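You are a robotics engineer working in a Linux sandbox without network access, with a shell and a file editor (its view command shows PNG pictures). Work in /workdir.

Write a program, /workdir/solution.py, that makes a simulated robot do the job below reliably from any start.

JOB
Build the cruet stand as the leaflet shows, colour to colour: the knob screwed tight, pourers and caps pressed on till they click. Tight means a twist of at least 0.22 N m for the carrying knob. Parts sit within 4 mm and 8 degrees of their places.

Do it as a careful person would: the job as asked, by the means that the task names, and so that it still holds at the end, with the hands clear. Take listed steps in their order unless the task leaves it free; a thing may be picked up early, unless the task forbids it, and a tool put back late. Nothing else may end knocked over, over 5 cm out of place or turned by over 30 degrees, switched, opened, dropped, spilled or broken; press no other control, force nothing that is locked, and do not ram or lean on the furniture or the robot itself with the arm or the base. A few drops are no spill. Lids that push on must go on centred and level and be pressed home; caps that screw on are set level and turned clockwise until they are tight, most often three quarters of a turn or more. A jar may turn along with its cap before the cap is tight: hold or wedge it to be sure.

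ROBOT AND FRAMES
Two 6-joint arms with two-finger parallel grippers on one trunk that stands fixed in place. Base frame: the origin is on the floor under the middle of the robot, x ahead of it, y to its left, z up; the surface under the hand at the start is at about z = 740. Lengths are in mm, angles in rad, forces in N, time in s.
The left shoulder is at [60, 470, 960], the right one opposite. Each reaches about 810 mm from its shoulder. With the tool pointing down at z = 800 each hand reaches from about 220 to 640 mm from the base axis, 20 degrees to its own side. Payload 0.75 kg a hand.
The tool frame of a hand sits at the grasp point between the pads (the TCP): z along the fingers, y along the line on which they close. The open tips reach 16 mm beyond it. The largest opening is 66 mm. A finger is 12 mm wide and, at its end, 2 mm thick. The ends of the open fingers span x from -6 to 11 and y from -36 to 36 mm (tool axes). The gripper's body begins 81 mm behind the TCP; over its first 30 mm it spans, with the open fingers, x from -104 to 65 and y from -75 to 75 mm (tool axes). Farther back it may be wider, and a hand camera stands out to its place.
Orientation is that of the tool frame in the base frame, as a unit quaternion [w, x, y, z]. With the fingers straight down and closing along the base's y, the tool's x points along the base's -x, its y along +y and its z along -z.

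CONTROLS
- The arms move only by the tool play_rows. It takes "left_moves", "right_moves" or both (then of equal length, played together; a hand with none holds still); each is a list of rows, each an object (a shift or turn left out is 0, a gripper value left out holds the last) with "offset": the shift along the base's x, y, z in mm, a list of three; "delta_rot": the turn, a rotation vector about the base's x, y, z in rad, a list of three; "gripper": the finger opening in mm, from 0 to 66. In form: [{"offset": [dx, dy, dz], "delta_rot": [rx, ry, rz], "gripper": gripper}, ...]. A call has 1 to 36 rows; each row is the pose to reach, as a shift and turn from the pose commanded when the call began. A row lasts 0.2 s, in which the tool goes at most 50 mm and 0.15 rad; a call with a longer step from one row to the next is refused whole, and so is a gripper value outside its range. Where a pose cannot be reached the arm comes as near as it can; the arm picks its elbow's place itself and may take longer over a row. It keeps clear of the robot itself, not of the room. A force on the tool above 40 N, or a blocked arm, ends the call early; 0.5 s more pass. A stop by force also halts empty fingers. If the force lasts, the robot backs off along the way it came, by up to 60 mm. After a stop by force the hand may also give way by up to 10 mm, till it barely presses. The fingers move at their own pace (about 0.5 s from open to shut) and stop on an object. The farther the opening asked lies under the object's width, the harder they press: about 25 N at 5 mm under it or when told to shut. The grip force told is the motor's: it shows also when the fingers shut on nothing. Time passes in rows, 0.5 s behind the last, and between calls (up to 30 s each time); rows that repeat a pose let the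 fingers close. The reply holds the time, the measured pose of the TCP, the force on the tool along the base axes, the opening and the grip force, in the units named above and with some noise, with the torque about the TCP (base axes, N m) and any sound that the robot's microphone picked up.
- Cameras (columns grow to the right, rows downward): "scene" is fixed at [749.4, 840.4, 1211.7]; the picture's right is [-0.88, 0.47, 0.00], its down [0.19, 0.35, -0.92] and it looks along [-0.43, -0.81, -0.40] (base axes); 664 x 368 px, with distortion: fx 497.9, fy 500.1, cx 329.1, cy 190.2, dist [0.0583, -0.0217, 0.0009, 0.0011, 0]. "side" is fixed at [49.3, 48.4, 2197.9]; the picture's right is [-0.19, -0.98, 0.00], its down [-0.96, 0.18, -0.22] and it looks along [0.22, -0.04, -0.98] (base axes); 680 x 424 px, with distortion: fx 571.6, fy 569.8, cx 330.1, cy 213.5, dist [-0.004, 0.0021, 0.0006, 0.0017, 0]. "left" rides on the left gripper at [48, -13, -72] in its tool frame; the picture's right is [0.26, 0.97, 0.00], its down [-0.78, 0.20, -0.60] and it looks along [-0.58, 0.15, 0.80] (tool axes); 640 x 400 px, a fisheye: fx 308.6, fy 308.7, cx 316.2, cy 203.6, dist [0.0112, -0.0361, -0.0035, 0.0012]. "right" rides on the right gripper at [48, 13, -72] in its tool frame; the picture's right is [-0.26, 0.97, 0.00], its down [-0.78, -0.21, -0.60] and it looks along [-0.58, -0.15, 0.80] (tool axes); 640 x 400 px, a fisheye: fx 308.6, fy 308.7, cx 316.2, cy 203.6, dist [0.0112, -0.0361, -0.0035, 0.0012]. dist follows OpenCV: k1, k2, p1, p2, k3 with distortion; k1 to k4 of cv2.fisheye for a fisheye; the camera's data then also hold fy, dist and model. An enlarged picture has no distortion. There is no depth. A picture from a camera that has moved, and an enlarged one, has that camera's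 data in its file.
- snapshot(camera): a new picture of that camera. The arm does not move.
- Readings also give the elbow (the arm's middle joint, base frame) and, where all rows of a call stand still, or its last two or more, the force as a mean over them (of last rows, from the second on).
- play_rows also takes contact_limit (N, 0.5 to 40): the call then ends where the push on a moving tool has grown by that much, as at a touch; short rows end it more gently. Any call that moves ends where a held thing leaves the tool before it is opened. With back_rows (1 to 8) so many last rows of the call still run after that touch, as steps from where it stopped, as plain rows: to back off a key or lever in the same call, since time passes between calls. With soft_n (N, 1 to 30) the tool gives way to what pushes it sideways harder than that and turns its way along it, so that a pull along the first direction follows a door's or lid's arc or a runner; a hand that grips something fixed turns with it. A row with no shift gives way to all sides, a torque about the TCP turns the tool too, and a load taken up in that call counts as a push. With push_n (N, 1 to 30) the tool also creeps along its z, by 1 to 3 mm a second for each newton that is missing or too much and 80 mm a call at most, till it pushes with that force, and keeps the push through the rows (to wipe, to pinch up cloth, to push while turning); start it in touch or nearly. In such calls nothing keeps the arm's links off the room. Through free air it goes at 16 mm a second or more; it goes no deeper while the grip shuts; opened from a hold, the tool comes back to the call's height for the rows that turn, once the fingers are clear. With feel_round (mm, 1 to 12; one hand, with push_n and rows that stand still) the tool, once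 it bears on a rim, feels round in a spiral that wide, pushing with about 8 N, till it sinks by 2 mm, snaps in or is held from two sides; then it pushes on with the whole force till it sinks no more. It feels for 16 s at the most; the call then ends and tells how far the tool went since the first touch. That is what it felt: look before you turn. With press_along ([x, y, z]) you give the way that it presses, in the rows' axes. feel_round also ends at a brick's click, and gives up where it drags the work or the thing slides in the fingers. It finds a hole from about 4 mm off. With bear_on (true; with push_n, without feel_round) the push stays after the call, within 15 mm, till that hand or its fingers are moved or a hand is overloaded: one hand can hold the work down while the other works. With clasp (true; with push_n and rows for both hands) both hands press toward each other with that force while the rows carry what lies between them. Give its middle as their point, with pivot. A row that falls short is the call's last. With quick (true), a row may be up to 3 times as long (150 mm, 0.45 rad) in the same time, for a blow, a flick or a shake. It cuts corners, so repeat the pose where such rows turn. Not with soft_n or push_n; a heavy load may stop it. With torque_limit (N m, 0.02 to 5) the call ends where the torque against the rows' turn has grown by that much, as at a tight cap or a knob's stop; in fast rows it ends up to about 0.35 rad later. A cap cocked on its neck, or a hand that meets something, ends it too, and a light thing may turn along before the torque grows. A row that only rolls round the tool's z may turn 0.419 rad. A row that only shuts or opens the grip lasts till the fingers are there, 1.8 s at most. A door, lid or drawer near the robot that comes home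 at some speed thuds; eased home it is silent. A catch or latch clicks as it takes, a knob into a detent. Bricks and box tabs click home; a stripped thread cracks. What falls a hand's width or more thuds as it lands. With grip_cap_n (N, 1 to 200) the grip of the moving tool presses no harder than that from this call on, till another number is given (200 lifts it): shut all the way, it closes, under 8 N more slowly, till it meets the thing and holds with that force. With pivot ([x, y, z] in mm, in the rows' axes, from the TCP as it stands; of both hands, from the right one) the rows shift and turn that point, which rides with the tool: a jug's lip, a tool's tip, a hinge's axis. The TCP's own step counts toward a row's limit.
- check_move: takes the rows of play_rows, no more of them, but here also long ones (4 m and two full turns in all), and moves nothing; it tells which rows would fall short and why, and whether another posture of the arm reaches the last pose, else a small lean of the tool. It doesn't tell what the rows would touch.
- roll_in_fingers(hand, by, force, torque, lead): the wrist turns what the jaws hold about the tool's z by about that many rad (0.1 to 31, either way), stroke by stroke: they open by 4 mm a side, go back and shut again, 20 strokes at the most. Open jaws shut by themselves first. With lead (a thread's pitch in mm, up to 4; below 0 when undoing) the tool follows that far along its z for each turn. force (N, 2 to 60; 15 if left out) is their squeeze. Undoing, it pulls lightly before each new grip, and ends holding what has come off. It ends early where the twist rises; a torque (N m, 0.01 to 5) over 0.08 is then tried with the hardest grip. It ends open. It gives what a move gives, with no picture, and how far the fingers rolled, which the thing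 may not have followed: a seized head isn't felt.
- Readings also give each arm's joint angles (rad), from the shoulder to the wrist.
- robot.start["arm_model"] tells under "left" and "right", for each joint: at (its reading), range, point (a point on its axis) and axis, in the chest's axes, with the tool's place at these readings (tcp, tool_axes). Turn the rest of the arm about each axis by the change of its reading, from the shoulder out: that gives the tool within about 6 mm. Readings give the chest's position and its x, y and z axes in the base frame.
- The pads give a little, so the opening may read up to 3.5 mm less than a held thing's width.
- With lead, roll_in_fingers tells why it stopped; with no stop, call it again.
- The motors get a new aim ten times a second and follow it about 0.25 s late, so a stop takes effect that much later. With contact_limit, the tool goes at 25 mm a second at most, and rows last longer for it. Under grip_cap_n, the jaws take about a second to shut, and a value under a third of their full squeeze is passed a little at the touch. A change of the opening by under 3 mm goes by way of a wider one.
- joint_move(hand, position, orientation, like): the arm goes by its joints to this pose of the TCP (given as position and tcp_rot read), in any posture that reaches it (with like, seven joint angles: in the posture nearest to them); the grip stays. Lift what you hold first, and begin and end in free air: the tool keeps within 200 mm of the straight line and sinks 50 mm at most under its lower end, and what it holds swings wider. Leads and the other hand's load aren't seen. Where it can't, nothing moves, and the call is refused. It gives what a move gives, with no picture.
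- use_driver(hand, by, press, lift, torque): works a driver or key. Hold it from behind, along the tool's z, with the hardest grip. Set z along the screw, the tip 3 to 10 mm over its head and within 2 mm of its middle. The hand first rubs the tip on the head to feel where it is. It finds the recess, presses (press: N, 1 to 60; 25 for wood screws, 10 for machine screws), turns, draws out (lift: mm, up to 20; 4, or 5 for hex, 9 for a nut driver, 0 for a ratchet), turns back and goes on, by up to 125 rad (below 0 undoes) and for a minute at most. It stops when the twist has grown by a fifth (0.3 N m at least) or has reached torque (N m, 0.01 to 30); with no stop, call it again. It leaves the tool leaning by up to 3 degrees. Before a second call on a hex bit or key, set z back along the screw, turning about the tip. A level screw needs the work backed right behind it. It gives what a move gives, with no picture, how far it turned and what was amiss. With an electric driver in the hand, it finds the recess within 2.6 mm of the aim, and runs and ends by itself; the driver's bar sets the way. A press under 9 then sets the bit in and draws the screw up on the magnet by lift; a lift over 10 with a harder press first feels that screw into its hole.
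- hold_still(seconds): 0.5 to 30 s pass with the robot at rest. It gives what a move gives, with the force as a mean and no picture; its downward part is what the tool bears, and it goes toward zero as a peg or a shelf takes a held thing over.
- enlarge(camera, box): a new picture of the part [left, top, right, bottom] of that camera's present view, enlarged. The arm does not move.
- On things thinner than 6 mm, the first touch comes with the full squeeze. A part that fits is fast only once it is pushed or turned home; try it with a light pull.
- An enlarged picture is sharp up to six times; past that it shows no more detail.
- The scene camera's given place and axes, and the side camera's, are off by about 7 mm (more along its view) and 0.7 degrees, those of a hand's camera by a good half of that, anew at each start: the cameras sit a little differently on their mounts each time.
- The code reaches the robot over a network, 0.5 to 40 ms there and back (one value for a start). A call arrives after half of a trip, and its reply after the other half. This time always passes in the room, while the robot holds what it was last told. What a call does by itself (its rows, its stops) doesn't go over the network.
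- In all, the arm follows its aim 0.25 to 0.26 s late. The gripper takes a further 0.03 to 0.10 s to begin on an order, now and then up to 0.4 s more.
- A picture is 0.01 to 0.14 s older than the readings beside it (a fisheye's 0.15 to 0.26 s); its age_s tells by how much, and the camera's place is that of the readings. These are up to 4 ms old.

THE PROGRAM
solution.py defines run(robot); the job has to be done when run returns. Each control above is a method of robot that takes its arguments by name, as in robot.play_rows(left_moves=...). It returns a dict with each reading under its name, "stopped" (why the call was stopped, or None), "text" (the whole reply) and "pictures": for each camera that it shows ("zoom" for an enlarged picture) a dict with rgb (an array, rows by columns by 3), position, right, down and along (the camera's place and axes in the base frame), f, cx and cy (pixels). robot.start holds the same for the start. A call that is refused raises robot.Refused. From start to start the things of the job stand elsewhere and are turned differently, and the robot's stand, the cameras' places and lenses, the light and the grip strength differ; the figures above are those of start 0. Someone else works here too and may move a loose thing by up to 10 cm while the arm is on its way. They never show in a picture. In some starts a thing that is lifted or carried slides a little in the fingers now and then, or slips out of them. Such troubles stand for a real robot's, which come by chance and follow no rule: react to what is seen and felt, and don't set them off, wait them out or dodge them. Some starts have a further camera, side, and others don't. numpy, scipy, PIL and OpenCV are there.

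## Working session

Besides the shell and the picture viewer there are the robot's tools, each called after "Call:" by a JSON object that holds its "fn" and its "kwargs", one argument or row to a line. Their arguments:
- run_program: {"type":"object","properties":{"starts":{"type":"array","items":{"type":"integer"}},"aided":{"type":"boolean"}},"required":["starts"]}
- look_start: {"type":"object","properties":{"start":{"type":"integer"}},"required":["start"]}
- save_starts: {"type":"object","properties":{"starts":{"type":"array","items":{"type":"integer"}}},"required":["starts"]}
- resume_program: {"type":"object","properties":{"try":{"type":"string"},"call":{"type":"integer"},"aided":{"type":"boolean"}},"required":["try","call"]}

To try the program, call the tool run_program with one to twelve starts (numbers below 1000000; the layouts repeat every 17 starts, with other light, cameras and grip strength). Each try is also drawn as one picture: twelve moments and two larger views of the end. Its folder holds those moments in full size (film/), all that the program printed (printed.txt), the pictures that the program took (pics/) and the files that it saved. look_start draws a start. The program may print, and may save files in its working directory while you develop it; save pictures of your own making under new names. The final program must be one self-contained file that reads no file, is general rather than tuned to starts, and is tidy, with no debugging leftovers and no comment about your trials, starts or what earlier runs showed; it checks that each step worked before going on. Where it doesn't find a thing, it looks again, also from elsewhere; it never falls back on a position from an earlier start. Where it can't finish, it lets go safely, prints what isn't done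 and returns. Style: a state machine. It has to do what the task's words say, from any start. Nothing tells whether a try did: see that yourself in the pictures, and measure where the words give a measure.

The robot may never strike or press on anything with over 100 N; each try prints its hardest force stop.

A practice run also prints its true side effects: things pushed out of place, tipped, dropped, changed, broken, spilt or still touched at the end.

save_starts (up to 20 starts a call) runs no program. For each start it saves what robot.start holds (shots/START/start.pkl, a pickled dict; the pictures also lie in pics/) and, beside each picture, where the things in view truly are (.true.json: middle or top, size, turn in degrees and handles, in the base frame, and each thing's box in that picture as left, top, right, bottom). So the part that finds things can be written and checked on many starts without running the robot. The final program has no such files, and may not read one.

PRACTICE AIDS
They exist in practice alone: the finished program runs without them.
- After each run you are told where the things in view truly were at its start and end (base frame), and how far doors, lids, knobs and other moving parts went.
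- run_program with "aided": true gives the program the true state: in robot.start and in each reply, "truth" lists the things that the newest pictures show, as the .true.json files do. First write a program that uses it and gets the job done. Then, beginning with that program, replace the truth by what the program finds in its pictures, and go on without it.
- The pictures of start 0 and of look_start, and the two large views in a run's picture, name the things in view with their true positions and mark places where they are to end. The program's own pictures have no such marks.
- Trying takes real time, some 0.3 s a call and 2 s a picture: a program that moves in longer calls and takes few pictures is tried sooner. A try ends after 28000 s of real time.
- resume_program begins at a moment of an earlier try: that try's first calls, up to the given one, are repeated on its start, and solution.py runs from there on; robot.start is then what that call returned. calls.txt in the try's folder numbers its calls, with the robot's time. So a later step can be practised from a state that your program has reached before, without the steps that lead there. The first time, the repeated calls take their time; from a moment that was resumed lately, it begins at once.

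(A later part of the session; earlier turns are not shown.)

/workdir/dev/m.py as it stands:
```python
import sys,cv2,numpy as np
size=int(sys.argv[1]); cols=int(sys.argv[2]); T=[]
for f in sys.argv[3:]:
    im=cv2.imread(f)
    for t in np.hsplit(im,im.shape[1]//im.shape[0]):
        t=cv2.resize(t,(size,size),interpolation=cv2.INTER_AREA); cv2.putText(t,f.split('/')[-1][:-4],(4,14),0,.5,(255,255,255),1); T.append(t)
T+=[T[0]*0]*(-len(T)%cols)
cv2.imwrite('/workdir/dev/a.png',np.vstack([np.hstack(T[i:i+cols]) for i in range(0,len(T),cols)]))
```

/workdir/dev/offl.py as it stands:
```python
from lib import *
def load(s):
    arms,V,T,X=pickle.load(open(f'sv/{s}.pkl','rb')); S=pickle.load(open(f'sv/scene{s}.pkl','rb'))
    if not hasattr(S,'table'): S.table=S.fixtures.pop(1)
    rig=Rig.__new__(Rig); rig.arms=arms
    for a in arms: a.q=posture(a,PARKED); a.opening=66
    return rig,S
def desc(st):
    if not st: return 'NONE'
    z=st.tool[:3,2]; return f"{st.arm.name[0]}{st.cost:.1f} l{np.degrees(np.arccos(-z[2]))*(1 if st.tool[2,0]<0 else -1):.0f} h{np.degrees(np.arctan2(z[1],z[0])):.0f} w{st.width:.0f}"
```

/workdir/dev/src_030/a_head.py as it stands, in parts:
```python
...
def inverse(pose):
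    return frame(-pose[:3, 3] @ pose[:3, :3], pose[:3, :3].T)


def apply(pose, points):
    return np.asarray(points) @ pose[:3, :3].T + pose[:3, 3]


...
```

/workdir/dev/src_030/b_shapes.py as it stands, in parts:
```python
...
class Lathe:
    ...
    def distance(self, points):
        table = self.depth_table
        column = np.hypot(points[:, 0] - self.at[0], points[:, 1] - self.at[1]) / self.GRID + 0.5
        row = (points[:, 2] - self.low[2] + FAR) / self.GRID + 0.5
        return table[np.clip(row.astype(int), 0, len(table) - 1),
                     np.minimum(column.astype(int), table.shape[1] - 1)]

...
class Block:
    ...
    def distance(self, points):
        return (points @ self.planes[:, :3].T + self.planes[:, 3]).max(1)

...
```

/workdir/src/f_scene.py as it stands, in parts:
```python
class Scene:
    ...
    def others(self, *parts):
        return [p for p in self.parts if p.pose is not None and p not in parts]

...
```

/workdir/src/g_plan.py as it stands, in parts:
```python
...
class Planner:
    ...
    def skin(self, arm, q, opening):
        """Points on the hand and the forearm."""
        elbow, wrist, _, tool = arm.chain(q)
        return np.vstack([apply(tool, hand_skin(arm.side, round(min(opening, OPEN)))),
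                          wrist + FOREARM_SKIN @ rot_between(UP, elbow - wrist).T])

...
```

Call:
{"fn": "run_program", "kwargs": {
  "starts": [313,314,315,316],
  "aided": true
}}

```text
start 313: the program ran to its end; ended at 2006 s after 1325 calls; force stops 0; side effects: none; picture: runs/032_start313/film.png
truly, at the start (base frame, mm): cruet stand middle [455.0, -17.0, 823.0], turned -85.0 degrees; olive oil cruet middle [391.0, 454.0, 764.0], turned 176.0 degrees; sesame oil cruet middle [313.0, 453.0, 764.0], turned 1.0 degrees; wine vinegar cruet middle [544.0, 293.0, 810.0], turned 104.0 degrees; cider vinegar cruet middle [578.0, 399.0, 802.0], turned -125.0 degrees; beech column middle [466.0, 245.0, 799.0], turned -90.0 degrees; neck guard middle [486.0, -239.0, 756.0], turned 77.0 degrees; beech collar middle [254.0, 134.0, 746.0], turned 119.0 degrees; brass washer middle [321.0, 245.0, 757.0], turned -90.0 degrees; carrying knob middle [381.0, 212.0, 782.0], turned -83.0 degrees; green pourer middle [264.0, -75.0, 768.0], turned -13.0 degrees; yellow pourer middle [416.0, -484.0, 753.0], turned -178.0 degrees; red pourer middle [327.0, -436.0, 768.0], turned -153.0 degrees; blue pourer middle [287.0, 53.0, 768.0], turned -57.0 degrees; green dust cap middle [269.0, -429.0, 747.0], turned 172.0 degrees; yellow dust cap middle [237.0, -147.0, 749.0], turned -80.0 degrees
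truly, at the end (base frame, mm): cruet stand middle [455.0, -18.0, 823.0], turned -84.0 degrees; olive oil cruet middle [448.0, 42.0, 820.0], turned -93.0 degrees; sesame oil cruet middle [395.0, -23.0, 820.0], turned -109.0 degrees; wine vinegar cruet middle [461.0, -78.0, 820.0], turned 143.0 degrees; cider vinegar cruet middle [514.0, -13.0, 820.0], turned -138.0 degrees; beech column middle [455.0, -17.0, 809.0], turned -13.0 degrees; neck guard middle [455.0, -18.0, 869.0], turned -175.0 degrees; beech collar middle [455.0, -17.0, 883.0], turned -153.0 degrees; brass washer middle [455.0, -17.0, 890.0], turned 141.0 degrees; carrying knob middle [455.0, -18.0, 925.0], turned -37.0 degrees; green pourer middle [448.0, 42.0, 895.0], turned 21.0 degrees; yellow pourer middle [395.0, -23.0, 895.0], turned -152.0 degrees; red pourer middle [461.0, -78.0, 895.0], turned 39.0 degrees; blue pourer middle [514.0, -13.0, 895.0], turned 3.0 degrees; green dust cap middle [448.0, 42.0, 920.0], turned -96.0 degrees; yellow dust cap middle [395.0, -23.0, 920.0], turned 173.0 degrees
Setback: the red cruet does not go in
The red cruet is in its place.
The blue cruet is in its place.
The yellow cruet is in its place.
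The green cruet is in its place.
Setback: the fingers missed the column
Setback: the column is not to be seen
The column is in its place.
The guard is in its place.
The collar is in its place.
The washer is in its place.
The knob has taken a twist of 0.59 N m.
The knob is in its place.
The blue pourer is in its place.
The green pourer is in its place.
The red pourer is in its place.
The yellow pourer is in its place.
The blue cap is in its place.
The green cap is in its place.
The red cap is in its place.
The yellow cap is in its place.

start 314: the program ran to its end; ended at 1921 s after 1283 calls; force stops 0; side effects: none; picture: runs/032_start314/film.png
truly, at the start (base frame, mm): cruet stand middle [470.0, -15.0, 823.0], turned -91.0 degrees; olive oil cruet middle [291.0, 163.0, 802.0], turned 123.0 degrees; sesame oil cruet middle [470.0, 413.0, 802.0], turned -87.0 degrees; wine vinegar cruet middle [726.0, 249.0, 802.0], turned 89.0 degrees; cider vinegar cruet middle [602.0, 137.0, 810.0], turned -118.0 degrees; beech column middle [516.0, 245.0, 799.0], turned -90.0 degrees; neck guard middle [534.0, -250.0, 756.0], turned -90.0 degrees; beech collar middle [354.0, 407.0, 746.0], turned 112.0 degrees; brass washer middle [371.0, 245.0, 757.0], turned -90.0 degrees; carrying knob middle [608.0, -31.0, 774.0], turned 179.0 degrees; green pourer middle [286.0, -32.0, 768.0], turned -147.0 degrees; yellow pourer middle [478.0, -424.0, 768.0], turned -138.0 degrees; red pourer middle [302.0, -123.0, 768.0], turned -178.0 degrees; blue pourer middle [281.0, -426.0, 768.0], turned 131.0 degrees; green dust cap middle [390.0, -137.0, 747.0], turned -6.0 degrees; yellow dust cap middle [421.0, -441.0, 749.0], turned 87.0 degrees
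truly, at the end (base frame, mm): cruet stand middle [467.0, -12.0, 823.0], turned -88.0 degrees; olive oil cruet middle [464.0, 48.0, 820.0], turned 179.0 degrees; sesame oil cruet middle [406.0, -15.0, 820.0], turned 133.0 degrees; wine vinegar cruet middle [469.0, -72.0, 820.0], turned 70.0 degrees; cider vinegar cruet middle [527.0, -11.0, 820.0], turned 144.0 degrees; beech column middle [467.0, -13.0, 809.0], turned 137.0 degrees; neck guard middle [467.0, -12.0, 869.0], turned 2.0 degrees; beech collar middle [467.0, -12.0, 883.0], turned -39.0 degrees; brass washer middle [467.0, -12.0, 890.0], turned 66.0 degrees; carrying knob middle [467.0, -12.0, 925.0], turned 113.0 degrees; green pourer middle [464.0, 48.0, 895.0], turned -118.0 degrees; yellow pourer middle [406.0, -15.0, 895.0], turned -155.0 degrees; red pourer middle [469.0, -72.0, 895.0], turned -107.0 degrees; blue pourer middle [527.0, -11.0, 895.0], turned 1.0 degrees; green dust cap middle [464.0, 48.0, 920.0], turned -17.0 degrees; yellow dust cap middle [406.0, -15.0, 920.0], turned 42.0 degrees
The red cruet is in its place.
The blue cruet is in its place.
The yellow cruet is in its place.
The green cruet is in its place.
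The column is in its place.
The guard is in its place.
The collar is in its place.
The washer is in its place.
The knob has taken a twist of 0.48 N m.
The knob is in its place.
The green pourer is in its place.
The blue pourer is in its place.
The yellow pourer is in its place.
The red pourer is in its place.
The green cap is in its place.
The blue cap is in its place.
Setback: the yellow cap is not to be seen
The yellow cap is in its place.
The red cap is in its place.

start 315: the program ran to its end; ended at 2068 s after 1445 calls; force stops 0; side effects: none; picture: runs/032_start315/film.png
truly, at the start (base frame, mm): cruet stand middle [498.0, 39.0, 823.0], turned -87.0 degrees; olive oil cruet middle [352.0, 124.0, 802.0], turned -179.0 degrees; sesame oil cruet middle [690.0, 334.0, 802.0], turned 90.0 degrees; wine vinegar cruet middle [589.0, 315.0, 810.0], turned -91.0 degrees; cider vinegar cruet middle [500.0, 222.0, 810.0], turned -180.0 degrees; beech column middle [516.0, 295.0, 799.0], turned -90.0 degrees; neck guard middle [534.0, -217.0, 756.0], turned -88.0 degrees; beech collar middle [292.0, 110.0, 746.0], turned -159.0 degrees; brass washer middle [371.0, 295.0, 757.0], turned -90.0 degrees; carrying knob middle [468.0, 391.0, 782.0], turned 56.0 degrees; green pourer middle [373.0, -399.0, 768.0], turned 148.0 degrees; yellow pourer middle [327.0, -129.0, 776.0], turned -27.0 degrees; red pourer middle [284.0, -340.0, 768.0], turned 91.0 degrees; blue pourer middle [342.0, 57.0, 768.0], turned 174.0 degrees; green dust cap middle [313.0, 3.0, 749.0], turned -94.0 degrees; yellow dust cap middle [388.0, -261.0, 757.0], turned 22.0 degrees
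truly, at the end (base frame, mm): cruet stand middle [498.0, 39.0, 823.0], turned -87.0 degrees; olive oil cruet middle [494.0, 100.0, 820.0], turned -170.0 degrees; sesame oil cruet middle [439.0, 36.0, 820.0], turned 63.0 degrees; wine vinegar cruet middle [502.0, -21.0, 820.0], turned -25.0 degrees; cider vinegar cruet middle [559.0, 42.0, 820.0], turned 39.0 degrees; beech column middle [499.0, 40.0, 809.0], turned 134.0 degrees; neck guard middle [498.0, 39.0, 869.0], turned 3.0 degrees; beech collar middle [498.0, 39.0, 883.0], turned -27.0 degrees; brass washer middle [498.0, 39.0, 890.0], turned 50.0 degrees; carrying knob middle [498.0, 39.0, 925.0], turned -67.0 degrees; green pourer middle [494.0, 100.0, 895.0], turned 37.0 degrees; yellow pourer middle [439.0, 36.0, 895.0], turned -13.0 degrees; red pourer middle [502.0, -21.0, 895.0], turned -61.0 degrees; blue pourer middle [559.0, 42.0, 895.0], turned 75.0 degrees; green dust cap middle [494.0, 100.0, 920.0], turned -11.0 degrees; yellow dust cap middle [439.0, 36.0, 920.0], turned -128.0 degrees
The red cruet is in its place.
The blue cruet is in its place.
The yellow cruet is in its place.
The green cruet is in its place.
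The column is in its place.
The guard is in its place.
The collar is in its place.
The washer is in its place.
The knob has taken a twist of 0.57 N m.
The knob is in its place.
The green pourer is in its place.
The blue pourer is in its place.
The yellow pourer is in its place.
Setback: the red pourer is not to be seen
The red pourer is in its place.
The green cap is in its place.
The blue cap is in its place.
Setback: the yellow cap is not to be seen
The yellow cap is in its place.
The red cap is in its place.

start 316: the program ran to its end; ended at 2142 s after 1491 calls; force stops 0; side effects: none; picture: runs/032_start316/film.png
truly, at the start (base frame, mm): cruet stand middle [519.0, -15.0, 823.0], turned 1.0 degrees; olive oil cruet middle [438.0, 411.0, 802.0], turned 174.0 degrees; sesame oil cruet middle [337.0, -17.0, 802.0], turned -41.0 degrees; wine vinegar cruet middle [754.0, 352.0, 764.0], turned 92.0 degrees; cider vinegar cruet middle [580.0, 317.0, 810.0], turned -135.0 degrees; beech column middle [566.0, 245.0, 799.0], turned -90.0 degrees; neck guard middle [593.0, -252.0, 756.0], turned -89.0 degrees; beech collar middle [382.0, 161.0, 754.0], turned 150.0 degrees; brass washer middle [421.0, 245.0, 757.0], turned -90.0 degrees; carrying knob middle [341.0, 227.0, 774.0], turned -96.0 degrees; green pourer middle [667.0, -85.0, 768.0], turned -16.0 degrees; yellow pourer middle [459.0, -346.0, 776.0], turned 110.0 degrees; red pourer middle [330.0, -424.0, 768.0], turned -98.0 degrees; blue pourer middle [541.0, -401.0, 776.0], turned 2.0 degrees; green dust cap middle [636.0, -137.0, 749.0], turned 91.0 degrees; yellow dust cap middle [591.0, -382.0, 757.0], turned 118.0 degrees
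truly, at the end (base frame, mm): cruet stand middle [527.0, -4.0, 823.0], turned 10.0 degrees; olive oil cruet middle [468.0, -15.0, 820.0], turned -113.0 degrees; sesame oil cruet middle [537.0, -62.0, 820.0], turned 55.0 degrees; wine vinegar cruet middle [587.0, 7.0, 820.0], turned 22.0 degrees; cider vinegar cruet middle [516.0, 55.0, 820.0], turned -146.0 degrees; beech column middle [527.0, -4.0, 809.0], turned -106.0 degrees; neck guard middle [527.0, -4.0, 869.0], turned 9.0 degrees; beech collar middle [527.0, -4.0, 883.0], turned 96.0 degrees; brass washer middle [527.0, -4.0, 890.0], turned -15.0 degrees; carrying knob middle [527.0, -4.0, 925.0], turned -26.0 degrees; green pourer middle [468.0, -15.0, 895.0], turned 23.0 degrees; yellow pourer middle [537.0, -62.0, 895.0], turned 90.0 degrees; red pourer middle [587.0, 7.0, 895.0], turned -24.0 degrees; blue pourer middle [516.0, 55.0, 895.0], turned -63.0 degrees; green dust cap middle [468.0, -15.0, 920.0], turned 179.0 degrees; yellow dust cap middle [537.0, -62.0, 920.0], turned 38.0 degrees
The yellow cruet is in its place.
The red cruet is in its place.
The green cruet is in its place.
The blue cruet is in its place.
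Setback: the column is not to be seen
Setback: the stand is not to be seen
The column is in its place.
The guard is in its place.
The collar is in its place.
The washer is in its place.
The knob has taken a twist of 0.60 N m.
The knob is in its place.
The red pourer is in its place.
The blue pourer is in its place.
The yellow pourer is in its place.
The green pourer is in its place.
The red cap is in its place.
The blue cap is in its place.
The yellow cap is in its place.
Setback: the green cap is not to be seen
The green cap is in its place.
```

```bash
cd /workdir; for s in 313 314 315 316; do echo "## $s"; awk '/ X /{f=1} /== CHECK/{f=0} f' runs/032_start$s/log.txt | grep -E " X | pick | closed |SETBACK| look \||stand \| stand m0.[0-4]|!!" | sed -E 's/\| link.*//; s/ +/ /g' | cut -d' ' -f2,4- | cut -c1-70 | tr '\n' ';' | sed 's/;\([0-9.]* X\)/\n\1/g'; echo; done | cut -c1-700
```

```text
## 313
91 X lay red cruet True;91 pick l0.9 l42 h-83 w48 False;99 closed 47.1 32.7 48;118 look | red cruet m0.60 d[-5. 1.5 -0.9] t89.9 
118 X makeshift red cruet True;118 pick l3.3 l-42 h-93 w48 False;126 closed 47.4 32.7 48;145 look | red cruet m0.61 d[-1.1 1.5 -0.8] t89.9 ;145 pick l0.9 l-30 h-93 w48 True;153 closed 47.2 32.8 48;203 SETBACK the red cruet does not go in
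366 X lay column True;366 pick l0.8 l90 h-100 w20 False;374 closed 19.0 32.6 20;388 look | column m0.77 d[-4.4 0.4 0. ] t90.2 
388 X makeshift column True;388 pick l1.6 l-0 h97 w20 False;395 closed 18.5 33.1 20;412 look | column m0.77 d[-2.4 -1.3 0.1] t90.2 ;412 pick l2.4 l-36 h86 w20 True;420 closed 0.0 26.2 20;420 SETBACK the fingers missed the column;425 look | column m0.06 d[1.3 3.4 0. ] t93.1 ;425 SETBACK the column is not to be seen;516 look | column m0.64 d[0.6 0. 0.4] t90.1 ;516 pick l1.7 l1 h171 w20 True;524 closed 18.5 32.8 20
868 X lay green pourer True;868 pick l0.9 l42 h-132 w27 False;877 closed 25.4 33.1 27;895 look | green pourer m0.82 d[-0.8 1.8 -0.8] t67.1 
895 X makeshift green pourer True;895 pick l0.7 l-26 h50 w7 False;902 closed 5.5 33.1 7;920 look | green pourer m0.81 d[ 2.8 -1.2 -0.7] t67.2 ;920 pick l1.0 l-19 h93 w27 True;927 closed 25.6 33.0 27;952 !! play_rows ['heard: snap'];1646.3 makeshift green cap False;1646.3 r3.8 l-31 h-101 w14 False;1664.5 12.9 32.8 14;1690.7 | green cap m0.92 d[ 2.6 3.5 -0.6] t90.5 ;1690.7 r3.7 l-7 h20 w14 True;1705.1 13.3 33.0 14;1733.3 play_rows ['heard: snap'];1749.0 lay red cap True;1749.0 r2.4 l-45 h-57 w14 False;1774.8 13.1 33.3 14;1807.3 | red cap m0.79 d[ 1. 3.3 -1. ] t90.0 ;1807.3 makeshift red cap True;1807.3 l1.4 l7 h-46 w18 False;1817.5 17.3 32.6 18;1848.4 | red cap m0.92 d[ 2.7 0.8 -0.9] t90.5 ;18
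## 314
221 X lay green cruet True;221 pick l0.8 l48 h-154 w48 False;229 closed 47.3 32.8 48;248 look | green cruet m0.63 d[ 1.5 0.4 -0.3] t89.9 
248 X makeshift green cruet True;248 pick l3.3 l-42 h86 w48 False;256 closed 47.6 32.5 48;274 look | green cruet m0.64 d[ 0.1 -1.4 -1. ] t89.8 ;274 pick l0.8 l-42 h88 w48 True;282 closed 47.4 32.4 48
496 X lay knob True;496 pick r1.0 l60 h69 w34 False;504 closed 32.9 32.9 34;523 look | knob m0.65 d[ 2.1 5.5 -0.5] t82.7 
523 X makeshift knob True;523 pick r1.2 l3 h-156 w22 False;530 closed 20.6 33.0 22;550 look | knob m0.43 d[ 3.5 1.7 -0.8] t82.9 ;550 pick r1.0 l-19 h-20 w34 True;557 closed 32.7 32.9 34
734 X lay blue pourer True;734 pick r0.8 l48 h-136 w27 False;742 closed 25.8 32.3 27;760 look | blue pourer m0.74 d[-3.7 2.1 -0.5] t66.5 
760 X makeshift blue pourer True;760 pick r0.8 l-19 h98 w7 False;767 closed 5.7 32.5 7;785 look | blue pourer m0.73 d[-0.2 2.4 -0.5] t66.5 ;785 pick r1.0 l-2 h12 w27 True;793 closed 25.4 33.2 27;818 !! play_rows ['heard: snap']
959 X lay blue cap True;959 pick r7.1 l48 h78 w14 False;968 closed 15.1 32.9 14;988 look | blue cap m0.82 d[ 1.8 -4. -0.7] t0.1 
988 X makeshift blue cap False;988 pick r1.8 l-45 h-60 w14 True;997 closed 13.1 33.3 14;1577.5 play_rows ['heard: snap'];1588.5 lay yellow cap True;1588.5 r3.5 l54 h157 w14 False;1611.7 13.3 33.1 14;1638.7 | yellow cap m0.85 d[-1.1 1.4 -0.4] t90.0 ;1638.7 makeshift yellow cap True;1638.7 r1.8 l10 h45 w18 False;1652.0 17.1 33.1 18;1677.2 | yellow cap m0.07 d[ 0.8 2.3 -0.1] t90.4 ;1677.2 the yellow cap is not to be seen;1793.0 | yellow cap m0.90 d[-0.4 -1. 1.1] t94.8 ;1793.0 r3.3 l-29 h-138 w14 True;1804.8 13.2 33.0 14;1832.6 play_rows ['heard: snap'];
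## 315
137 X lay blue cruet True;137 pick l0.8 l48 h43 w48 False;144 closed 47.4 33.0 48;164 look | blue cruet m0.53 d[-4.1 -3.2 -0.6] t90.0 
164 X makeshift blue cruet True;164 pick l3.4 l-43 h-80 w48 False;172 closed 47.4 33.1 48;192 look | blue cruet m0.50 d[ 2.3 -1.4 -0.5] t90.2 ;192 pick l0.9 l-43 h-81 w48 True;200 closed 47.6 33.0 48
504 X lay knob True;504 pick l0.8 l42 h81 w34 False;512 closed 32.6 33.7 34;530 look | knob m0.61 d[-2.1 -6.8 -0.8] t82.2 
530 X makeshift knob True;530 pick l1.3 l-6 h-138 w22 False;537 closed 21.0 33.1 22;557 look | knob m0.67 d[-2.2 0.7 -1.3] t83.0 ;557 pick l0.8 l-12 h68 w34 True;564 closed 32.8 32.8 34
857 X lay red pourer True;857 pick r0.8 l48 h-129 w27 False;866 closed 25.8 32.8 27;885 look | red pourer m0.79 d[-2.4 2.8 -0.4] t67.0 
885 X makeshift red pourer True;885 pick r0.8 l-20 h98 w7 False;892 closed 5.6 33.3 7;913 look | red pourer m0.29 d[-5.8 -0.7 0. ] t60.4 ;913 SETBACK the red pourer is not to be seen;1475.8 | red pourer m0.88 d[ 0.2 1. -0.4] t89.4 ;1475.8 r1.2 l1 h162 w27 True;1484.8 25.5 32.7 27;1512.0 play_rows ['heard: snap'];1632.3 lay yellow cap True;1632.3 r3.0 l54 h-46 w14 False;1653.1 13.4 33.3 14;1680.6 | yellow cap m0.96 d[-1.2 3.6 -0.4] t90.3 ;1680.6 makeshift yellow cap True;1680.6 r1.7 l-1 h158 w18 False;1695.0 17.4 33.0 18;1719.7 | yellow cap m0.12 d[1.9 1.6 0.1] t89.4 ;1719.7 the yellow cap is not to be seen;1829.3 | yellow cap m0.92 d[ 0.6 -0.5 -0.4] t90.7 ;1829.3 r3.4 l-11 h-158 w14 True;183
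## 316
91 X lay yellow cruet True;91 pick r0.8 l48 h-6 w48 False;100 closed 47.4 28.9 48;119 look | yellow cruet m0.61 d[-3. 0.2 -0.8] t89.5 
119 X makeshift yellow cruet True;119 pick r3.3 l-42 h-41 w48 False;128 closed 47.6 29.1 48;147 look | yellow cruet m0.60 d[-0.5 3. -0.8] t89.8 ;147 pick r0.9 l-42 h-41 w48 True;155 closed 47.3 29.6 48
342 X lay column True;342 pick l0.9 l90 h-77 w20 False;350 closed 19.1 28.7 20;368 look | column m0.72 d[3.4 0.2 0. ] t90.2 
368 X makeshift column True;368 pick l2.6 l-42 h87 w20 False;376 closed 18.6 29.1 20;395 look | column m0.74 d[1.3 0.2 0.3] t0.2 ;395 pick l0.8 l48 h-120 w20 True;402 closed 19.1 28.9 20
947 X lay yellow pourer True;947 pick r0.8 l29 h89 w27 False;954 closed 25.9 28.8 27;973 look | yellow pourer m0.82 d[ 1.2 2.1 -0.1] t68.1 
973 X makeshift yellow pourer True;973 pick r0.7 l-30 h-23 w7 False;981 closed 5.7 29.3 7;1502.0 | yellow pourer m0.82 d[ 1.1 1.7 -0.4] t0.3 ;1502.0 r0.8 l30 h-30 w27 True;1510.1 25.8 29.3 27;1535.7 play_rows ['heard: snap'];1653.3 lay blue cap True;1653.3 r3.2 l42 h-150 w14 False;1668.9 13.1 28.7 14;1698.0 | blue cap m0.38 d[-0.8 0.1 0. ] t90.1 ;1698.0 makeshift blue cap True;1698.0 r1.5 l0 h-9 w18 False;1710.1 17.6 29.2 18;1745.2 | blue cap m0.54 d[-3.1 -1. -0.8] t90.2 ;1745.2 r2.0 l-0 h137 w18 False;1767.4 17.1 28.8 18;1791.3 | blue cap m0.46 d[ 1.9 1.9 -0.4] t90.2 ;1791.3 r3.5 l-30 h90 w14 True;1806.3 13.1 29.2 14;1834.5 play_rows ['heard: snap'];1901.2 lay green cap True;1901.2 r3.3 l42
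```

```bash
cd /workdir && awk '$1>=153 && $1<=232' runs/032_start313/log.txt | sed -E 's/\| link.*//; s/ +/ /g' | grep -v "^ [0-9]* [0-9.]* lower [12][0-9]" | cut -c1-150 | head -48; echo; awk '$1>=412 && $1<=421' runs/032_start313/log.txt | cut -c1-140; echo; awk '$1>=402 && $1<=470' runs/032_start316/log.txt | sed -E 's/\| link.*//; s/ +/ /g' | cut -c1-150 | head -40
```

```text
 153 223.1 closed 47.2 32.8 48
 154 224.7 == CARRY red cruet real 319
 154 224.7 place l1.1 l59 h-4 w48
 154 224.7 watch r-0.8 l43 h120 w0
 157 230.6 stand | stand m0.80 d[-0. -0.1 0.4] t0.1 
 160 239.3 == ALIGN red cruet real 342
 163 240.3 measure | red cruet m0.55/0.53/0.55 d[-0.8 0.4 0.8] t1.0 | stand m0.70/0.66/0.70 d[ 0.3 0.1 -0. ] t0.1 
 168 244.2 measure | red cruet m0.53/0.51/0.54 d[-0.4 -0.2 -0.1] t0.8 | stand m0.71/0.70/0.70 d[-0.3 -0. 0. ] t0.1 
 168 244.2 == INSERT red cruet real 353
 169 245.7 lower 5 aimed 15.11 [ -0.4 1.4 -22.5] [-5.9, 10.2, 1.0]
 170 246.6 lower 5 aimed 11.61 [ -1.6 1.8 -22.4] [-3.4, 5.8, 0.7]
 171 247.6 lower 5 aimed 8.11 [ -1.3 0.9 -18.5] [-7.9, 18.3, 2.4]
 172 248.5 lower 5 aimed 4.61 [ -0.6 1.5 -17.7] [-5.9, 9.8, 1.2]
 175 249.6 measure | red cruet m0.52/0.48/0.56 d[-0.4 -0. -0. ] t0.6 | stand m0.70/0.70/0.69 d[-0.3 0.1 0. ] t0.1 
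 175 249.6 gate 12 1 [ -0.4 1.5 -17.2]
 178 253.0 lower 5 aimed 17.75 [ -0.7 -0.6 -20.6] [-2.5, 4.6, 1.1]
 179 253.9 lower 5 aimed 14.25 [ -0.6 2.7 -20.8] [-4.1, 7.7, 0.8]
 180 254.9 lower 5 aimed 10.75 [ -1.4 0.3 -19.1] [-2.6, 8.0, 1.2]
 181 255.8 lower 5 aimed 7.25 [ -0.9 1.8 -18.8] [-2.9, 4.9, 1.2]
 184 256.9 measure | red cruet m0.52/0.49/0.55 d[-0.6 0.3 0.3] t0.5 | stand m0.69/0.69/0.68 d[-0.6 0.1 0. ] t0.1 
 184 256.9 gate 12 2 [ -1.2 1.6 -18.5]
 187 260.3 lower 5 aimed 15.13 [ -1.4 1.2 -20.4] [-5.1, 10.2, -0.5]
 188 261.2 lower 5 aimed 11.63 [ -1. 2. -19.8] [-5.9, 12.8, 0.3]
 189 262.1 lower 5 aimed 8.13 [ -0.6 0.6 -18.2] [-5.4, 13.1, 1.1]
 190 263.1 lower 5 aimed 4.63 [ 0.1 0.3 -15.9] [-6.0, 13.2, 2.2]
 193 264.1 measure | red cruet m0.54/0.51/0.57 d[-0.1 -0.1 0.1] t0.5 | stand m0.68/0.71/0.67 d[-0.3 0. 0. ] t0.1 
 193 264.1 gate 12 3 [ 0.2 0.5 -16. ]
 196 267.8 lower 5 aimed 16.38 [ -0.9 0.3 -19. ] [-2.8, 8.4, -0.2]
 197 268.7 lower 5 aimed 12.88 [ -0.6 2.2 -20.6] [-7.0, 20.5, 2.1]
 198 269.6 lower 5 aimed 9.38 [ -1. 1.2 -18.8] [-1.7, 4.9, 1.2]
 199 270.6 lower 5 aimed 5.88 [ 0.1 0.3 -15. ] [1.9, -4.4, -0.2]
 200 271.6 lower 5 aimed 2.38 [ -1.4 0.4 -14.3] [-2.0, 7.0, 1.2]
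 203 272.6 measure | red cruet m0.55/0.52/0.58 d[-0.6 -0. -0.3] t0.5 | stand m0.70/0.71/0.68 d[-0.3 0.1 0. ] t0.1 
 203 272.6 gate 12 4 [ -1.2 0.6 -13.7]
 203 272.6 SETBACK the red cruet does not go in
 203 272.6 == RECOVER red cruet real 398
 203 272.6 == RECOVER_HOLD red cruet real 398
 204 274.7 == CARRY red cruet real 400
 204 274.7 place l1.4 l60 h-10 w48
 204 274.7 watch r-0.8 l54 h100 w0
 207 277.7 stand | stand m0.75 d[-0.5 0.4 0.7] t0.1 
 210 281.9 == ALIGN red cruet real 411
 213 283.0 measure | red cruet m0.55/0.49/0.61 d[-0.2 0.2 0.6] t0.6 | stand m0.73/0.68/0.73 d[ 0.2 -0.1 -0. ] t0.1 
 221 289.8 measure | red cruet m0.57/0.52/0.64 d[-0.1 0.5 0.3] t0.3 | stand m0.66/0.69/0.64 d[-0.1 0.2 0. ] t0.1 
 221 289.8 == INSERT red cruet real 425
 222 291.3 lower 5 aimed 16.33 [ -0. -0.8 -15.7] [-3.2, 10.3, 2.8]
 223 292.3 lower 5 aimed 12.83 [ -0.2 -0.4 -10.8] [-7.3, 17.1, 2.9]
 224 293.2 lower 5 aimed 9.33 [ -0.5 2.2 -11.3] [-1.2, 2.5, 2.4]

 412  564.8 look | column m0.77 d[-2.4 -1.3  0.1] t90.2 | link [0. 0. 0.]
 412  564.8 == REACH column real 801
 412  564.8 pick l2.4 l-36 h86 w20 True
 415  582.9 reach | column m0.81/0.77/0.82 d[ 0.1  0.5 -0.1] t90.3 | link [-0.2 -0.6  0.8]
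 415  582.9 == GRASP column real 826
 416  584.4 grasp miss [ -2.4   2.  -13. ]
 417  585.3 grasp miss [ -2.8   2.1 -12.2]
 418  586.3 grasp miss [ -2.4   1.7 -12.1]
 420  588.6 closed 0.0 26.2 20
 420  588.6 SETBACK the fingers missed the column
 420  588.6 == RECOVER column real 835

 402 548.6 closed 19.1 28.9 20
 403 550.2 == CARRY column real 741
 403 550.2 place l1.9 l47 h-79 w20
 403 550.2 watch r-1.0 l43 h80 w0
 406 552.9 stand | stand m0.78 d[ 0.6 -0.2 -0.4] t0.1 
 409 559.2 == ALIGN column real 754
 412 560.2 measure | column m0.90/0.87/0.88 d[-0.5 0.9 -0.4] t0.3 | stand m0.79/0.49/0.77 d[-0.5 0.1 0. ] t0.0 
 414 562.5 lower 157.0 aimed 157.2 [ -0.2 -0.4 -157.5] [20.0, -16.5, 2.7]
 417 563.5 measure | column m0.91/0.87/0.89 d[ 0.3 -0.4 -0.2] t0.5 | stand m0.83/0.68/0.81 d[ 0.3 -0.1 -0. ] t0.1 
 417 563.5 == INSERT column real 763
 418 564.6 lower 141.0 aimed 153.77 [ -0.8 0.3 -156.5] [18.0, -14.8, 2.8]
 419 565.5 lower 141.0 aimed 150.27 [ -0.1 0.2 -152.1] [19.0, -14.6, 3.7]
 420 566.5 lower 141.0 aimed 146.77 [ 1.3 -0.8 -149. ] [7.1, -5.9, -0.7]
 421 567.4 lower 141.0 aimed 143.27 [ -1. 0.4 -146.4] [17.6, -13.7, 2.4]
 422 568.3 lower 141.0 aimed 139.77 [ -0.1 0.9 -144.5] [2.2, -1.7, 0.3]
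 423 569.2 lower 141.0 aimed 136.27 [ 0.3 -0.3 -137.1] [-1.4, 1.6, -2.6]
 426 570.2 measure | column m0.88/0.82/0.93 d[ 0.3 -0.5 0.1] t0.3 | stand m0.75/0.65/0.70 d[ 0.1 -0.5 -0. ] t0.1 
 426 570.2 gate 148.0 1 [ 0.5 -0.6 -137.2]
 428 574.1 lower 28.0 aimed 33.46 [ -1.7 3.5 -34.9] [17.6, -17.0, -1.8]
 429 575.0 lower 28.0 aimed 29.96 [ -1.8 3.5 -35.2] [20.3, -18.2, -3.4]
 430 576.0 lower 28.0 aimed 26.46 [ -5.2 -2.8 -35.4] [20.8, -19.2, -0.9]
 431 576.9 lower 28.0 aimed 22.96 [ -8.1 -3.9 -34.5] [22.4, -17.1, 0.9]
 432 577.8 lower 28.0 aimed 19.46 [ -7.6 -3.9 -35. ] [23.5, -15.2, 0.7]
 432 577.8 == RELEASE column real 787
 435 581.4 == CHECK column real 792
 438 582.4 check | column m0.13/0.06/0.19 d[ 3.2 -3.5 -1. ] t2.0 | stand m0.11/0.12/0.08 d[ 0.6 0.8 -0. ] t0.1 
 438 582.4 checked [-3.1 6. 1. ] 2.01
 438 582.4 SETBACK the column is not to be seen
 438 582.4 == RECOVER column real 796
 438 582.4 == CHOOSE column real 796
 438 582.4 == COME_BACK column real 796
 438 582.4 watch l-0.8 l54 h-100 w0
 441 595.4 stand | stand m0.14 d[-0.2 -4.3 -3.8] t0.2 
 441 595.4 SETBACK the stand is not to be seen
 441 595.4 == RECOVER column real 815
 441 595.4 == SEARCH column real 815
```

```bash
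cd /workdir/dev && export OMP_NUM_THREADS=1 && cat > t_mv.py <<'E'
from offl import *
np.set_printoptions(linewidth=200,suppress=True)
def show(run,a,b):
    arms,M=pickle.load(open(f'../runs/{run}/moves.pkl','rb')); print(run)
    for m in M:
        if a<=m['n']<=b:
            arm=arms[m['arm']=='right']
            print(m['n'],m['q'].round(3),((m['aim']+arm.sag(m['q'])-m['q'])*1000).round(),m['way'].round(),(arm.fk(m['aim']+arm.sag(m['q']))[:3,3]-arm.fk(m['q'])[:3,3]).round(),m['f'])
if __name__=='__main__':
    show('032_start313',164,181); show('032_start313',413,420); show('032_start316',423,434)
E
python t_mv.py; L=../runs/032_start; python m.py 400 4 ${L}313/look/0415_reach.jpg ${L}316/look/0426_measure.jpg
```

```text
032_start313
164 [-1.18  1.14  0.7   1.16  1.07 -1.56] [  6.   6.  14.   8.  -7. -14.] [ 1.  1.  1.  1. -1. -1.] [ 3.  4. -8.] [1.6, -2.9, 2.4]
165 [-1.18  1.14  0.72  1.16  1.06 -1.58] [ 6.  3. -6. -0.  5. -2.] [ 1.  1.  1. -1. -1. -1.] [3. 2. 0.] [3.9, -11.0, -2.6]
169 [-1.18  1.14  0.71  1.17  1.06 -1.58] [  6.  10. -10.  11.  -0.  -7.] [ 1.  1. -0.  1. -1. -1.] [ 4.  2. -2.] [-5.9, 10.2, 1.0]
170 [-1.18  1.15  0.7   1.17  1.06 -1.59] [  5.  12. -12.   5.   6.  -2.] [ 1.  1. -1.  1.  1. -1.] [ 4.  2. -3.] [-3.4, 5.8, 0.7]
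171 [-1.18  1.16  0.68  1.16  1.07 -1.59] [ 5.  2.  6.  2. -3. -4.] [ 1.  1. -1. -1.  1. -1.] [ 2.  2. -3.] [-7.9, 18.3, 2.4]
172 [-1.18  1.16  0.68  1.16  1.07 -1.59] [ 4.  7.  5.  4.  0. -4.] [ 1.  1. -1. -1.  1. -1.] [ 2.  3. -6.] [-5.9, 9.8, 1.2]
176 [-1.18  1.16  0.68  1.17  1.07 -1.59] [  4. -25.   6.   3.   2.   8.] [ 1. -1.  0. -1.  1.  1.] [ 3.  0. 15.] [8.4, -23.9, -9.2]
177 [-1.18  1.15  0.7   1.17  1.06 -1.57] [  5. -27.  14.   6.  -3.   0.] [ 1. -1.  1. -1. -1.  1.] [ 3.  1. 13.] [8.7, -23.0, -9.7]
178 [-1.18  1.15  0.7   1.17  1.06 -1.57] [ 4.  3.  3.  3. -4. -7.] [ 1.  1.  0. -1. -1. -0.] [ 2.  2. -3.] [-2.5, 4.6, 1.1]
179 [-1.18  1.15  0.7   1.16  1.05 -1.58] [  4.   6.   1.   7.  -1. -10.] [ 1.  1. -1. -1. -1. -1.] [ 2.  2. -3.] [-4.1, 7.7, 0.8]
180 [-1.18  1.16  0.69  1.17  1.06 -1.59] [  3.   5.   1.   3.  -1. -10.] [ 1.  1. -1. -1.  1. -1.] [ 2.  2. -3.] [-2.6, 8.0, 1.2]
181 [-1.18  1.16  0.69  1.16  1.06 -1.59] [ 3. 10. -0.  1.  1. -8.] [ 1.  1. -1. -1.  0. -1.] [ 1.  2. -7.] [-2.9, 4.9, 1.2]
032_start313
413 [-0.75  0.89  1.21  0.53  1.51  0.74] [-2. 13. 11.  2. -5. -8.] [-1.  1.  1.  1. -1. -1.] [-4.  3. -8.] [1.3, -1.2, 3.8]
416 [-0.75  0.92  1.2   0.54  1.49  0.72] [ 6. 14.  0. -3. -9. -4.] [ 1.  1. -1.  1. -1. -1.] [ 0.  3. -8.] [-7.9, 7.4, 4.6]
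417 [-0.75  0.93  1.2   0.54  1.48  0.71] [ 6. 23. -0. -8.  2. -7.] [ 1.  1. -1.  0.  1. -1.] [ -3.   5. -11.] [-3.1, 1.4, 7.1]
418 [-0.75  0.93  1.2   0.55  1.49  0.69] [  8.  29.  21. -17.   0.  -6.] [ 1.  1.  1. -1.  1. -1.] [-10.  10. -18.] [5.1, -6.2, 10.8]
419 [-0.75  0.93  1.2   0.55  1.49  0.7 ] [ 1. -0. -0. -1.  0. -1.] [0. 0. 0. 0. 0. 0.] [0. 0. 0.] [-2.9, 3.4, -0.7]
420 [-0.76  0.92  1.19  0.55  1.5   0.7 ] [  3.   9.   9.  -8. -15.  -1.] [0. 0. 0. 0. 0. 0.] [-2.  2. -8.] [-0.2, -0.4, 4.1]
032_start316
423 [-0.66  0.72  0.9  -0.65  0.92  0.93] [ 1. -4.  4.  3.  5. -4.] [ 0. -0.  1. -1. -1.  1.] [-1.  1.  0.] [-1.4, 1.6, -2.6]
427 [-0.67  0.81  1.08 -0.83  0.7   1.18] [  4.   6.  30.   0. -11.   7.] [ 1.  1.  1. -1. -1.  1.] [ -2.   6. -15.] [2.5, -3.4, 3.7]
428 [-0.67  0.81  1.09 -0.83  0.69  1.19] [  9. -18.  33.   7.  -1.   5.] [ 1. -1.  1.  1. -1.  1.] [-0.  9. -2.] [17.6, -17.0, -1.8]
429 [-0.67  0.81  1.1  -0.83  0.69  1.2 ] [ 10. -15.  33.  17.   8.   3.] [ 1. -1.  1.  1. -0.  1.] [-2. 10. -5.] [20.3, -18.2, -3.4]
430 [-0.66  0.8   1.11 -0.83  0.68  1.21] [ 1. -7. 28. 20. 13. -2.] [ 1. -1.  1.  1.  1.  1.] [-6.  6. -9.] [20.8, -19.2, -0.9]
431 [-0.65  0.8   1.12 -0.85  0.67  1.22] [-17.   2.  31.  15.  18.   5.] [-1. -0.  1. -1. -1.  1.] [-17.  -2. -16.] [22.4, -17.1, 0.9]
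432 [-0.66  0.79  1.14 -0.87  0.66  1.24] [-25.  -1.  33.  11.  22.   3.] [-1. -1.  1. -1. -1.  1.] [-22.  -5. -14.] [23.5, -15.2, 0.7]
433 [-0.65  0.79  1.14 -0.87  0.65  1.24] [-5.  1. -2. -0.  5.  4.] [0. 0. 0. 0. 0. 0.] [-3. -3. -0.] [-4.3, 2.9, -1.4]
434 [-0.65  0.79  1.14 -0.86  0.66  1.24] [-4.  2. -2. -6. -1.  4.] [0. 0. 0. 0. 0. 0.] [-2. -3.  0.] [-9.5, 8.3, -0.7]
```

View /workdir/dev/a.png

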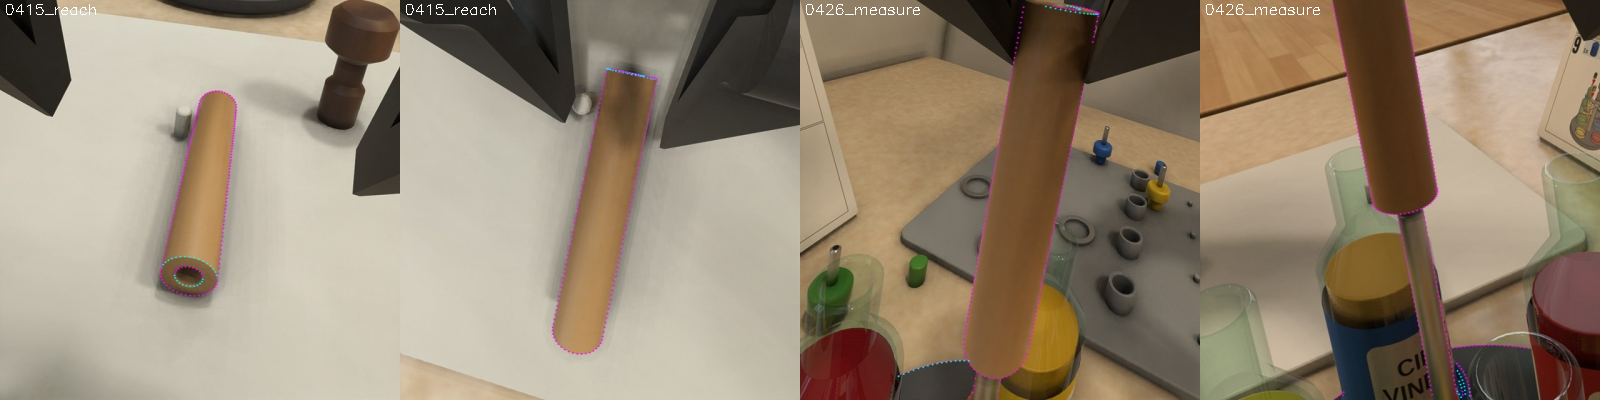

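```bash
cd /workdir/dev && export OMP_NUM_THREADS=1 && cat > t_316.py <<'E'
from offl import *
job=pickle.load(open('../runs/032_start316/ck/409.pkl','rb')); P=job.planner; S=job.scene; arm=job.arm
arms,M=pickle.load(open('../runs/032_start316/moves.pkl','rb'))
def rep(q,tag):
    pts=P.skin(arm,q,20); out=[]
    for b in S.others(job.part):
        g=b.gap(pts,15)
        if g<15:
            loc=apply(inverse(b.pose),pts); d=np.min([p.distance(loc) for p in b.pieces],0); out.append((str(b),round(g,1),apply(inverse(arm.fk(q)),pts[d.argmin()]).round(),loc[d.argmin()].round()))
    print(tag,arm.fk(q)[:3,3].round(1),*out)
rep(arm.ik(job.place.tool),'plan')
for m in M:
    if 427<=m['n']<=432: rep(m['q'],m['n'])
E
python t_316.py; cd ..; for f in runs/03[12]_*/log.txt runs/028_*/log.txt; do awk '/== INSERT (column|guard|collar|washer)/{f=1;k=$5} /== RELEASE/{if(f)printf "%s %s|", substr(k,1,4), last; f=0} f&&/lower/{gsub(/\[/," ");gsub(/\]/," ");last=$4":"$7","$8","$9}' $f; echo; done
```

```text
plan [514.3  -7.9 885.8] ('stand', np.float64(5.5), array([ 9., 10., 16.]), array([ -9.,  -2., 129.])) ('blue cruet', np.float64(9.2), array([ 21.,  16., -28.]), array([ -8.,  17., 131.]))
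427 [515.8 -11.9 894.7] ('stand', np.float64(6.0), array([ 10., -10.,  12.]), array([ 10.,   3., 140.]))
428 [515.3 -11.6 892.6] ('stand', np.float64(6.0), array([ 6., 10.,  8.]), array([-10.,  -2., 143.]))
429 [515.1 -11.3 892.8] ('stand', np.float64(6.0), array([ 3., 11.,  5.]), array([-10.,  -2., 148.]))
430 [518.   -5.5 893.1] ('stand', np.float64(2.0), array([  6., -10.,  15.]), array([  6.,   1., 139.])) ('blue cruet', np.float64(14.6), array([ 20.,  13., -24.]), array([ -9.,  19., 136.]))
431 [520.8  -3.5 892.1] ('stand', np.float64(-1.5), array([  3., -10.,  14.]), array([  3.,   0., 141.])) ('blue cruet', np.float64(13.1), array([ 20.,  13., -24.]), array([-11.,  17., 135.]))
432 [519.2  -3.  892.6] ('stand', np.float64(0.5), array([  0., -10.,  14.]), array([  4.,   2., 143.])) ('blue cruet', np.float64(12.9), array([ 20.,  13., -24.]), array([-10.,  17., 135.]))
colu -1:-0.4,0.5,0.1|guar 4.0:0.1,-0.4,-4.9|coll 8.0:-0.1,-0.3,-7.3|wash 10.0:0.4,-0.1,-9.2|
colu 4.0:-0.2,0.2,-2.8|guar 8.0:0.4,0.2,-5.5|coll 8.0:-0.4,0.9,-11.6|wash 10.0:0.1,0.4,-9.8|
colu 28.0:0.2,0.,-27.9|guar -1:-0.6,-0.4,-0.3|coll 8.0:0.6,-0.3,-0.7|wash 8.0:-0.1,-0.6,-6.3|
colu 40.0:-0.2,-0.4,-39.2|guar 4.0:0.5,0.2,-2.|coll 8.0:-0.3,0.2,-6.8|wash 8.0:0.4,-0.6,-5.4|
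colu 4.0:-0.6,-0.2,-3.6|guar 4.0:0.1,-0.5,-3.9|coll 8.0:-0.,0.5,-7.|wash 10.0:-0.6,0.1,-8.8|
colu 16.0:-0.3,0.4,-16.1|guar 4.0:0.1,-0.4,-2.9|coll 8.0:-0.1,-0.3,-0.4|wash 8.0:0.5,0.5,-8.2|
colu 28.0:-7.6,-3.9,-35.|guar 8.0:0.5,0.2,-7.2|coll 8.0:-0.3,-0.2,-7.9|wash 8.0:-0.3,0.8,-7.8|
colu 12.0:0.1,0.1,-10.4|guar 8.0:0.,-0.4,-8.|coll 4.0:-0.1,-0.2,-2.8|wash 10.0:0.1,-0.8,-7.3|
colu 4.0:0.3,-0.5,-3.4|guar 4.0:-0.5,0.3,-4.7|coll 12.0:0.9,-0.6,-12.6|wash 10.0:0.8,-0.1,-9.2|
colu 4.0:-0.5,-0.3,-3.9|guar 4.0:-0.4,-0.3,-4.9|coll 8.0:-0.1,-0.1,-8.1|wash 10.0:-0.4,-0.5,-7.8|
colu 24.0:-0.7,-0.2,-23.3|guar 8.0:0.8,-0.2,-6.3|coll 8.0:0.2,-0.2,-8.9|wash 10.0:-0.1,0.3,-8.8|
colu 20.0:-0.4,0.3,-19.|guar 4.0:0.2,0.7,-2.8|coll 8.0:0.3,-0.7,-8.3|wash 10.0:0.,-0.4,-7.7|
colu -1:-0.8,1.1,-0.1|guar 4.0:0.,-0.5,-3.3|coll 8.0:-0.1,-0.7,-6.3|wash 10.0:0.5,-0.6,-9.7|
colu 20.0:-0.3,-0.2,-19.8|guar 4.0:0.3,-0.6,-3.|coll 4.0:-0.2,0.2,-3.5|wash 8.0:0.1,0.4,-6.9|
colu 4.0:-0.6,-0.3,-3.4|guar 4.0:-0.6,-0.1,-2.5|coll 8.0:0.5,-0.4,-7.3|wash 10.0:-0.1,0.2,-9.1|
colu 8.0:-0.1,0.2,-7.1|guar 4.0:-0.2,-0.4,-1.3|coll 8.0:0.5,-0.4,-6.7|wash 8.0:-0.7,-0.1,-7.|
colu 24.0:0.2,0.4,-22.1|guar 4.0:-0.,0.1,-2.8|coll 8.0:0.5,0.,-4.1|wash 8.0:0.4,0.1,-6.4|
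colu 32.0:0.1,-0.2,-32.9|guar -1:-0.6,-0.7,0.|coll 8.0:0.4,0.7,-7.7|wash 8.0:-0.4,0.4,-8.8|
```

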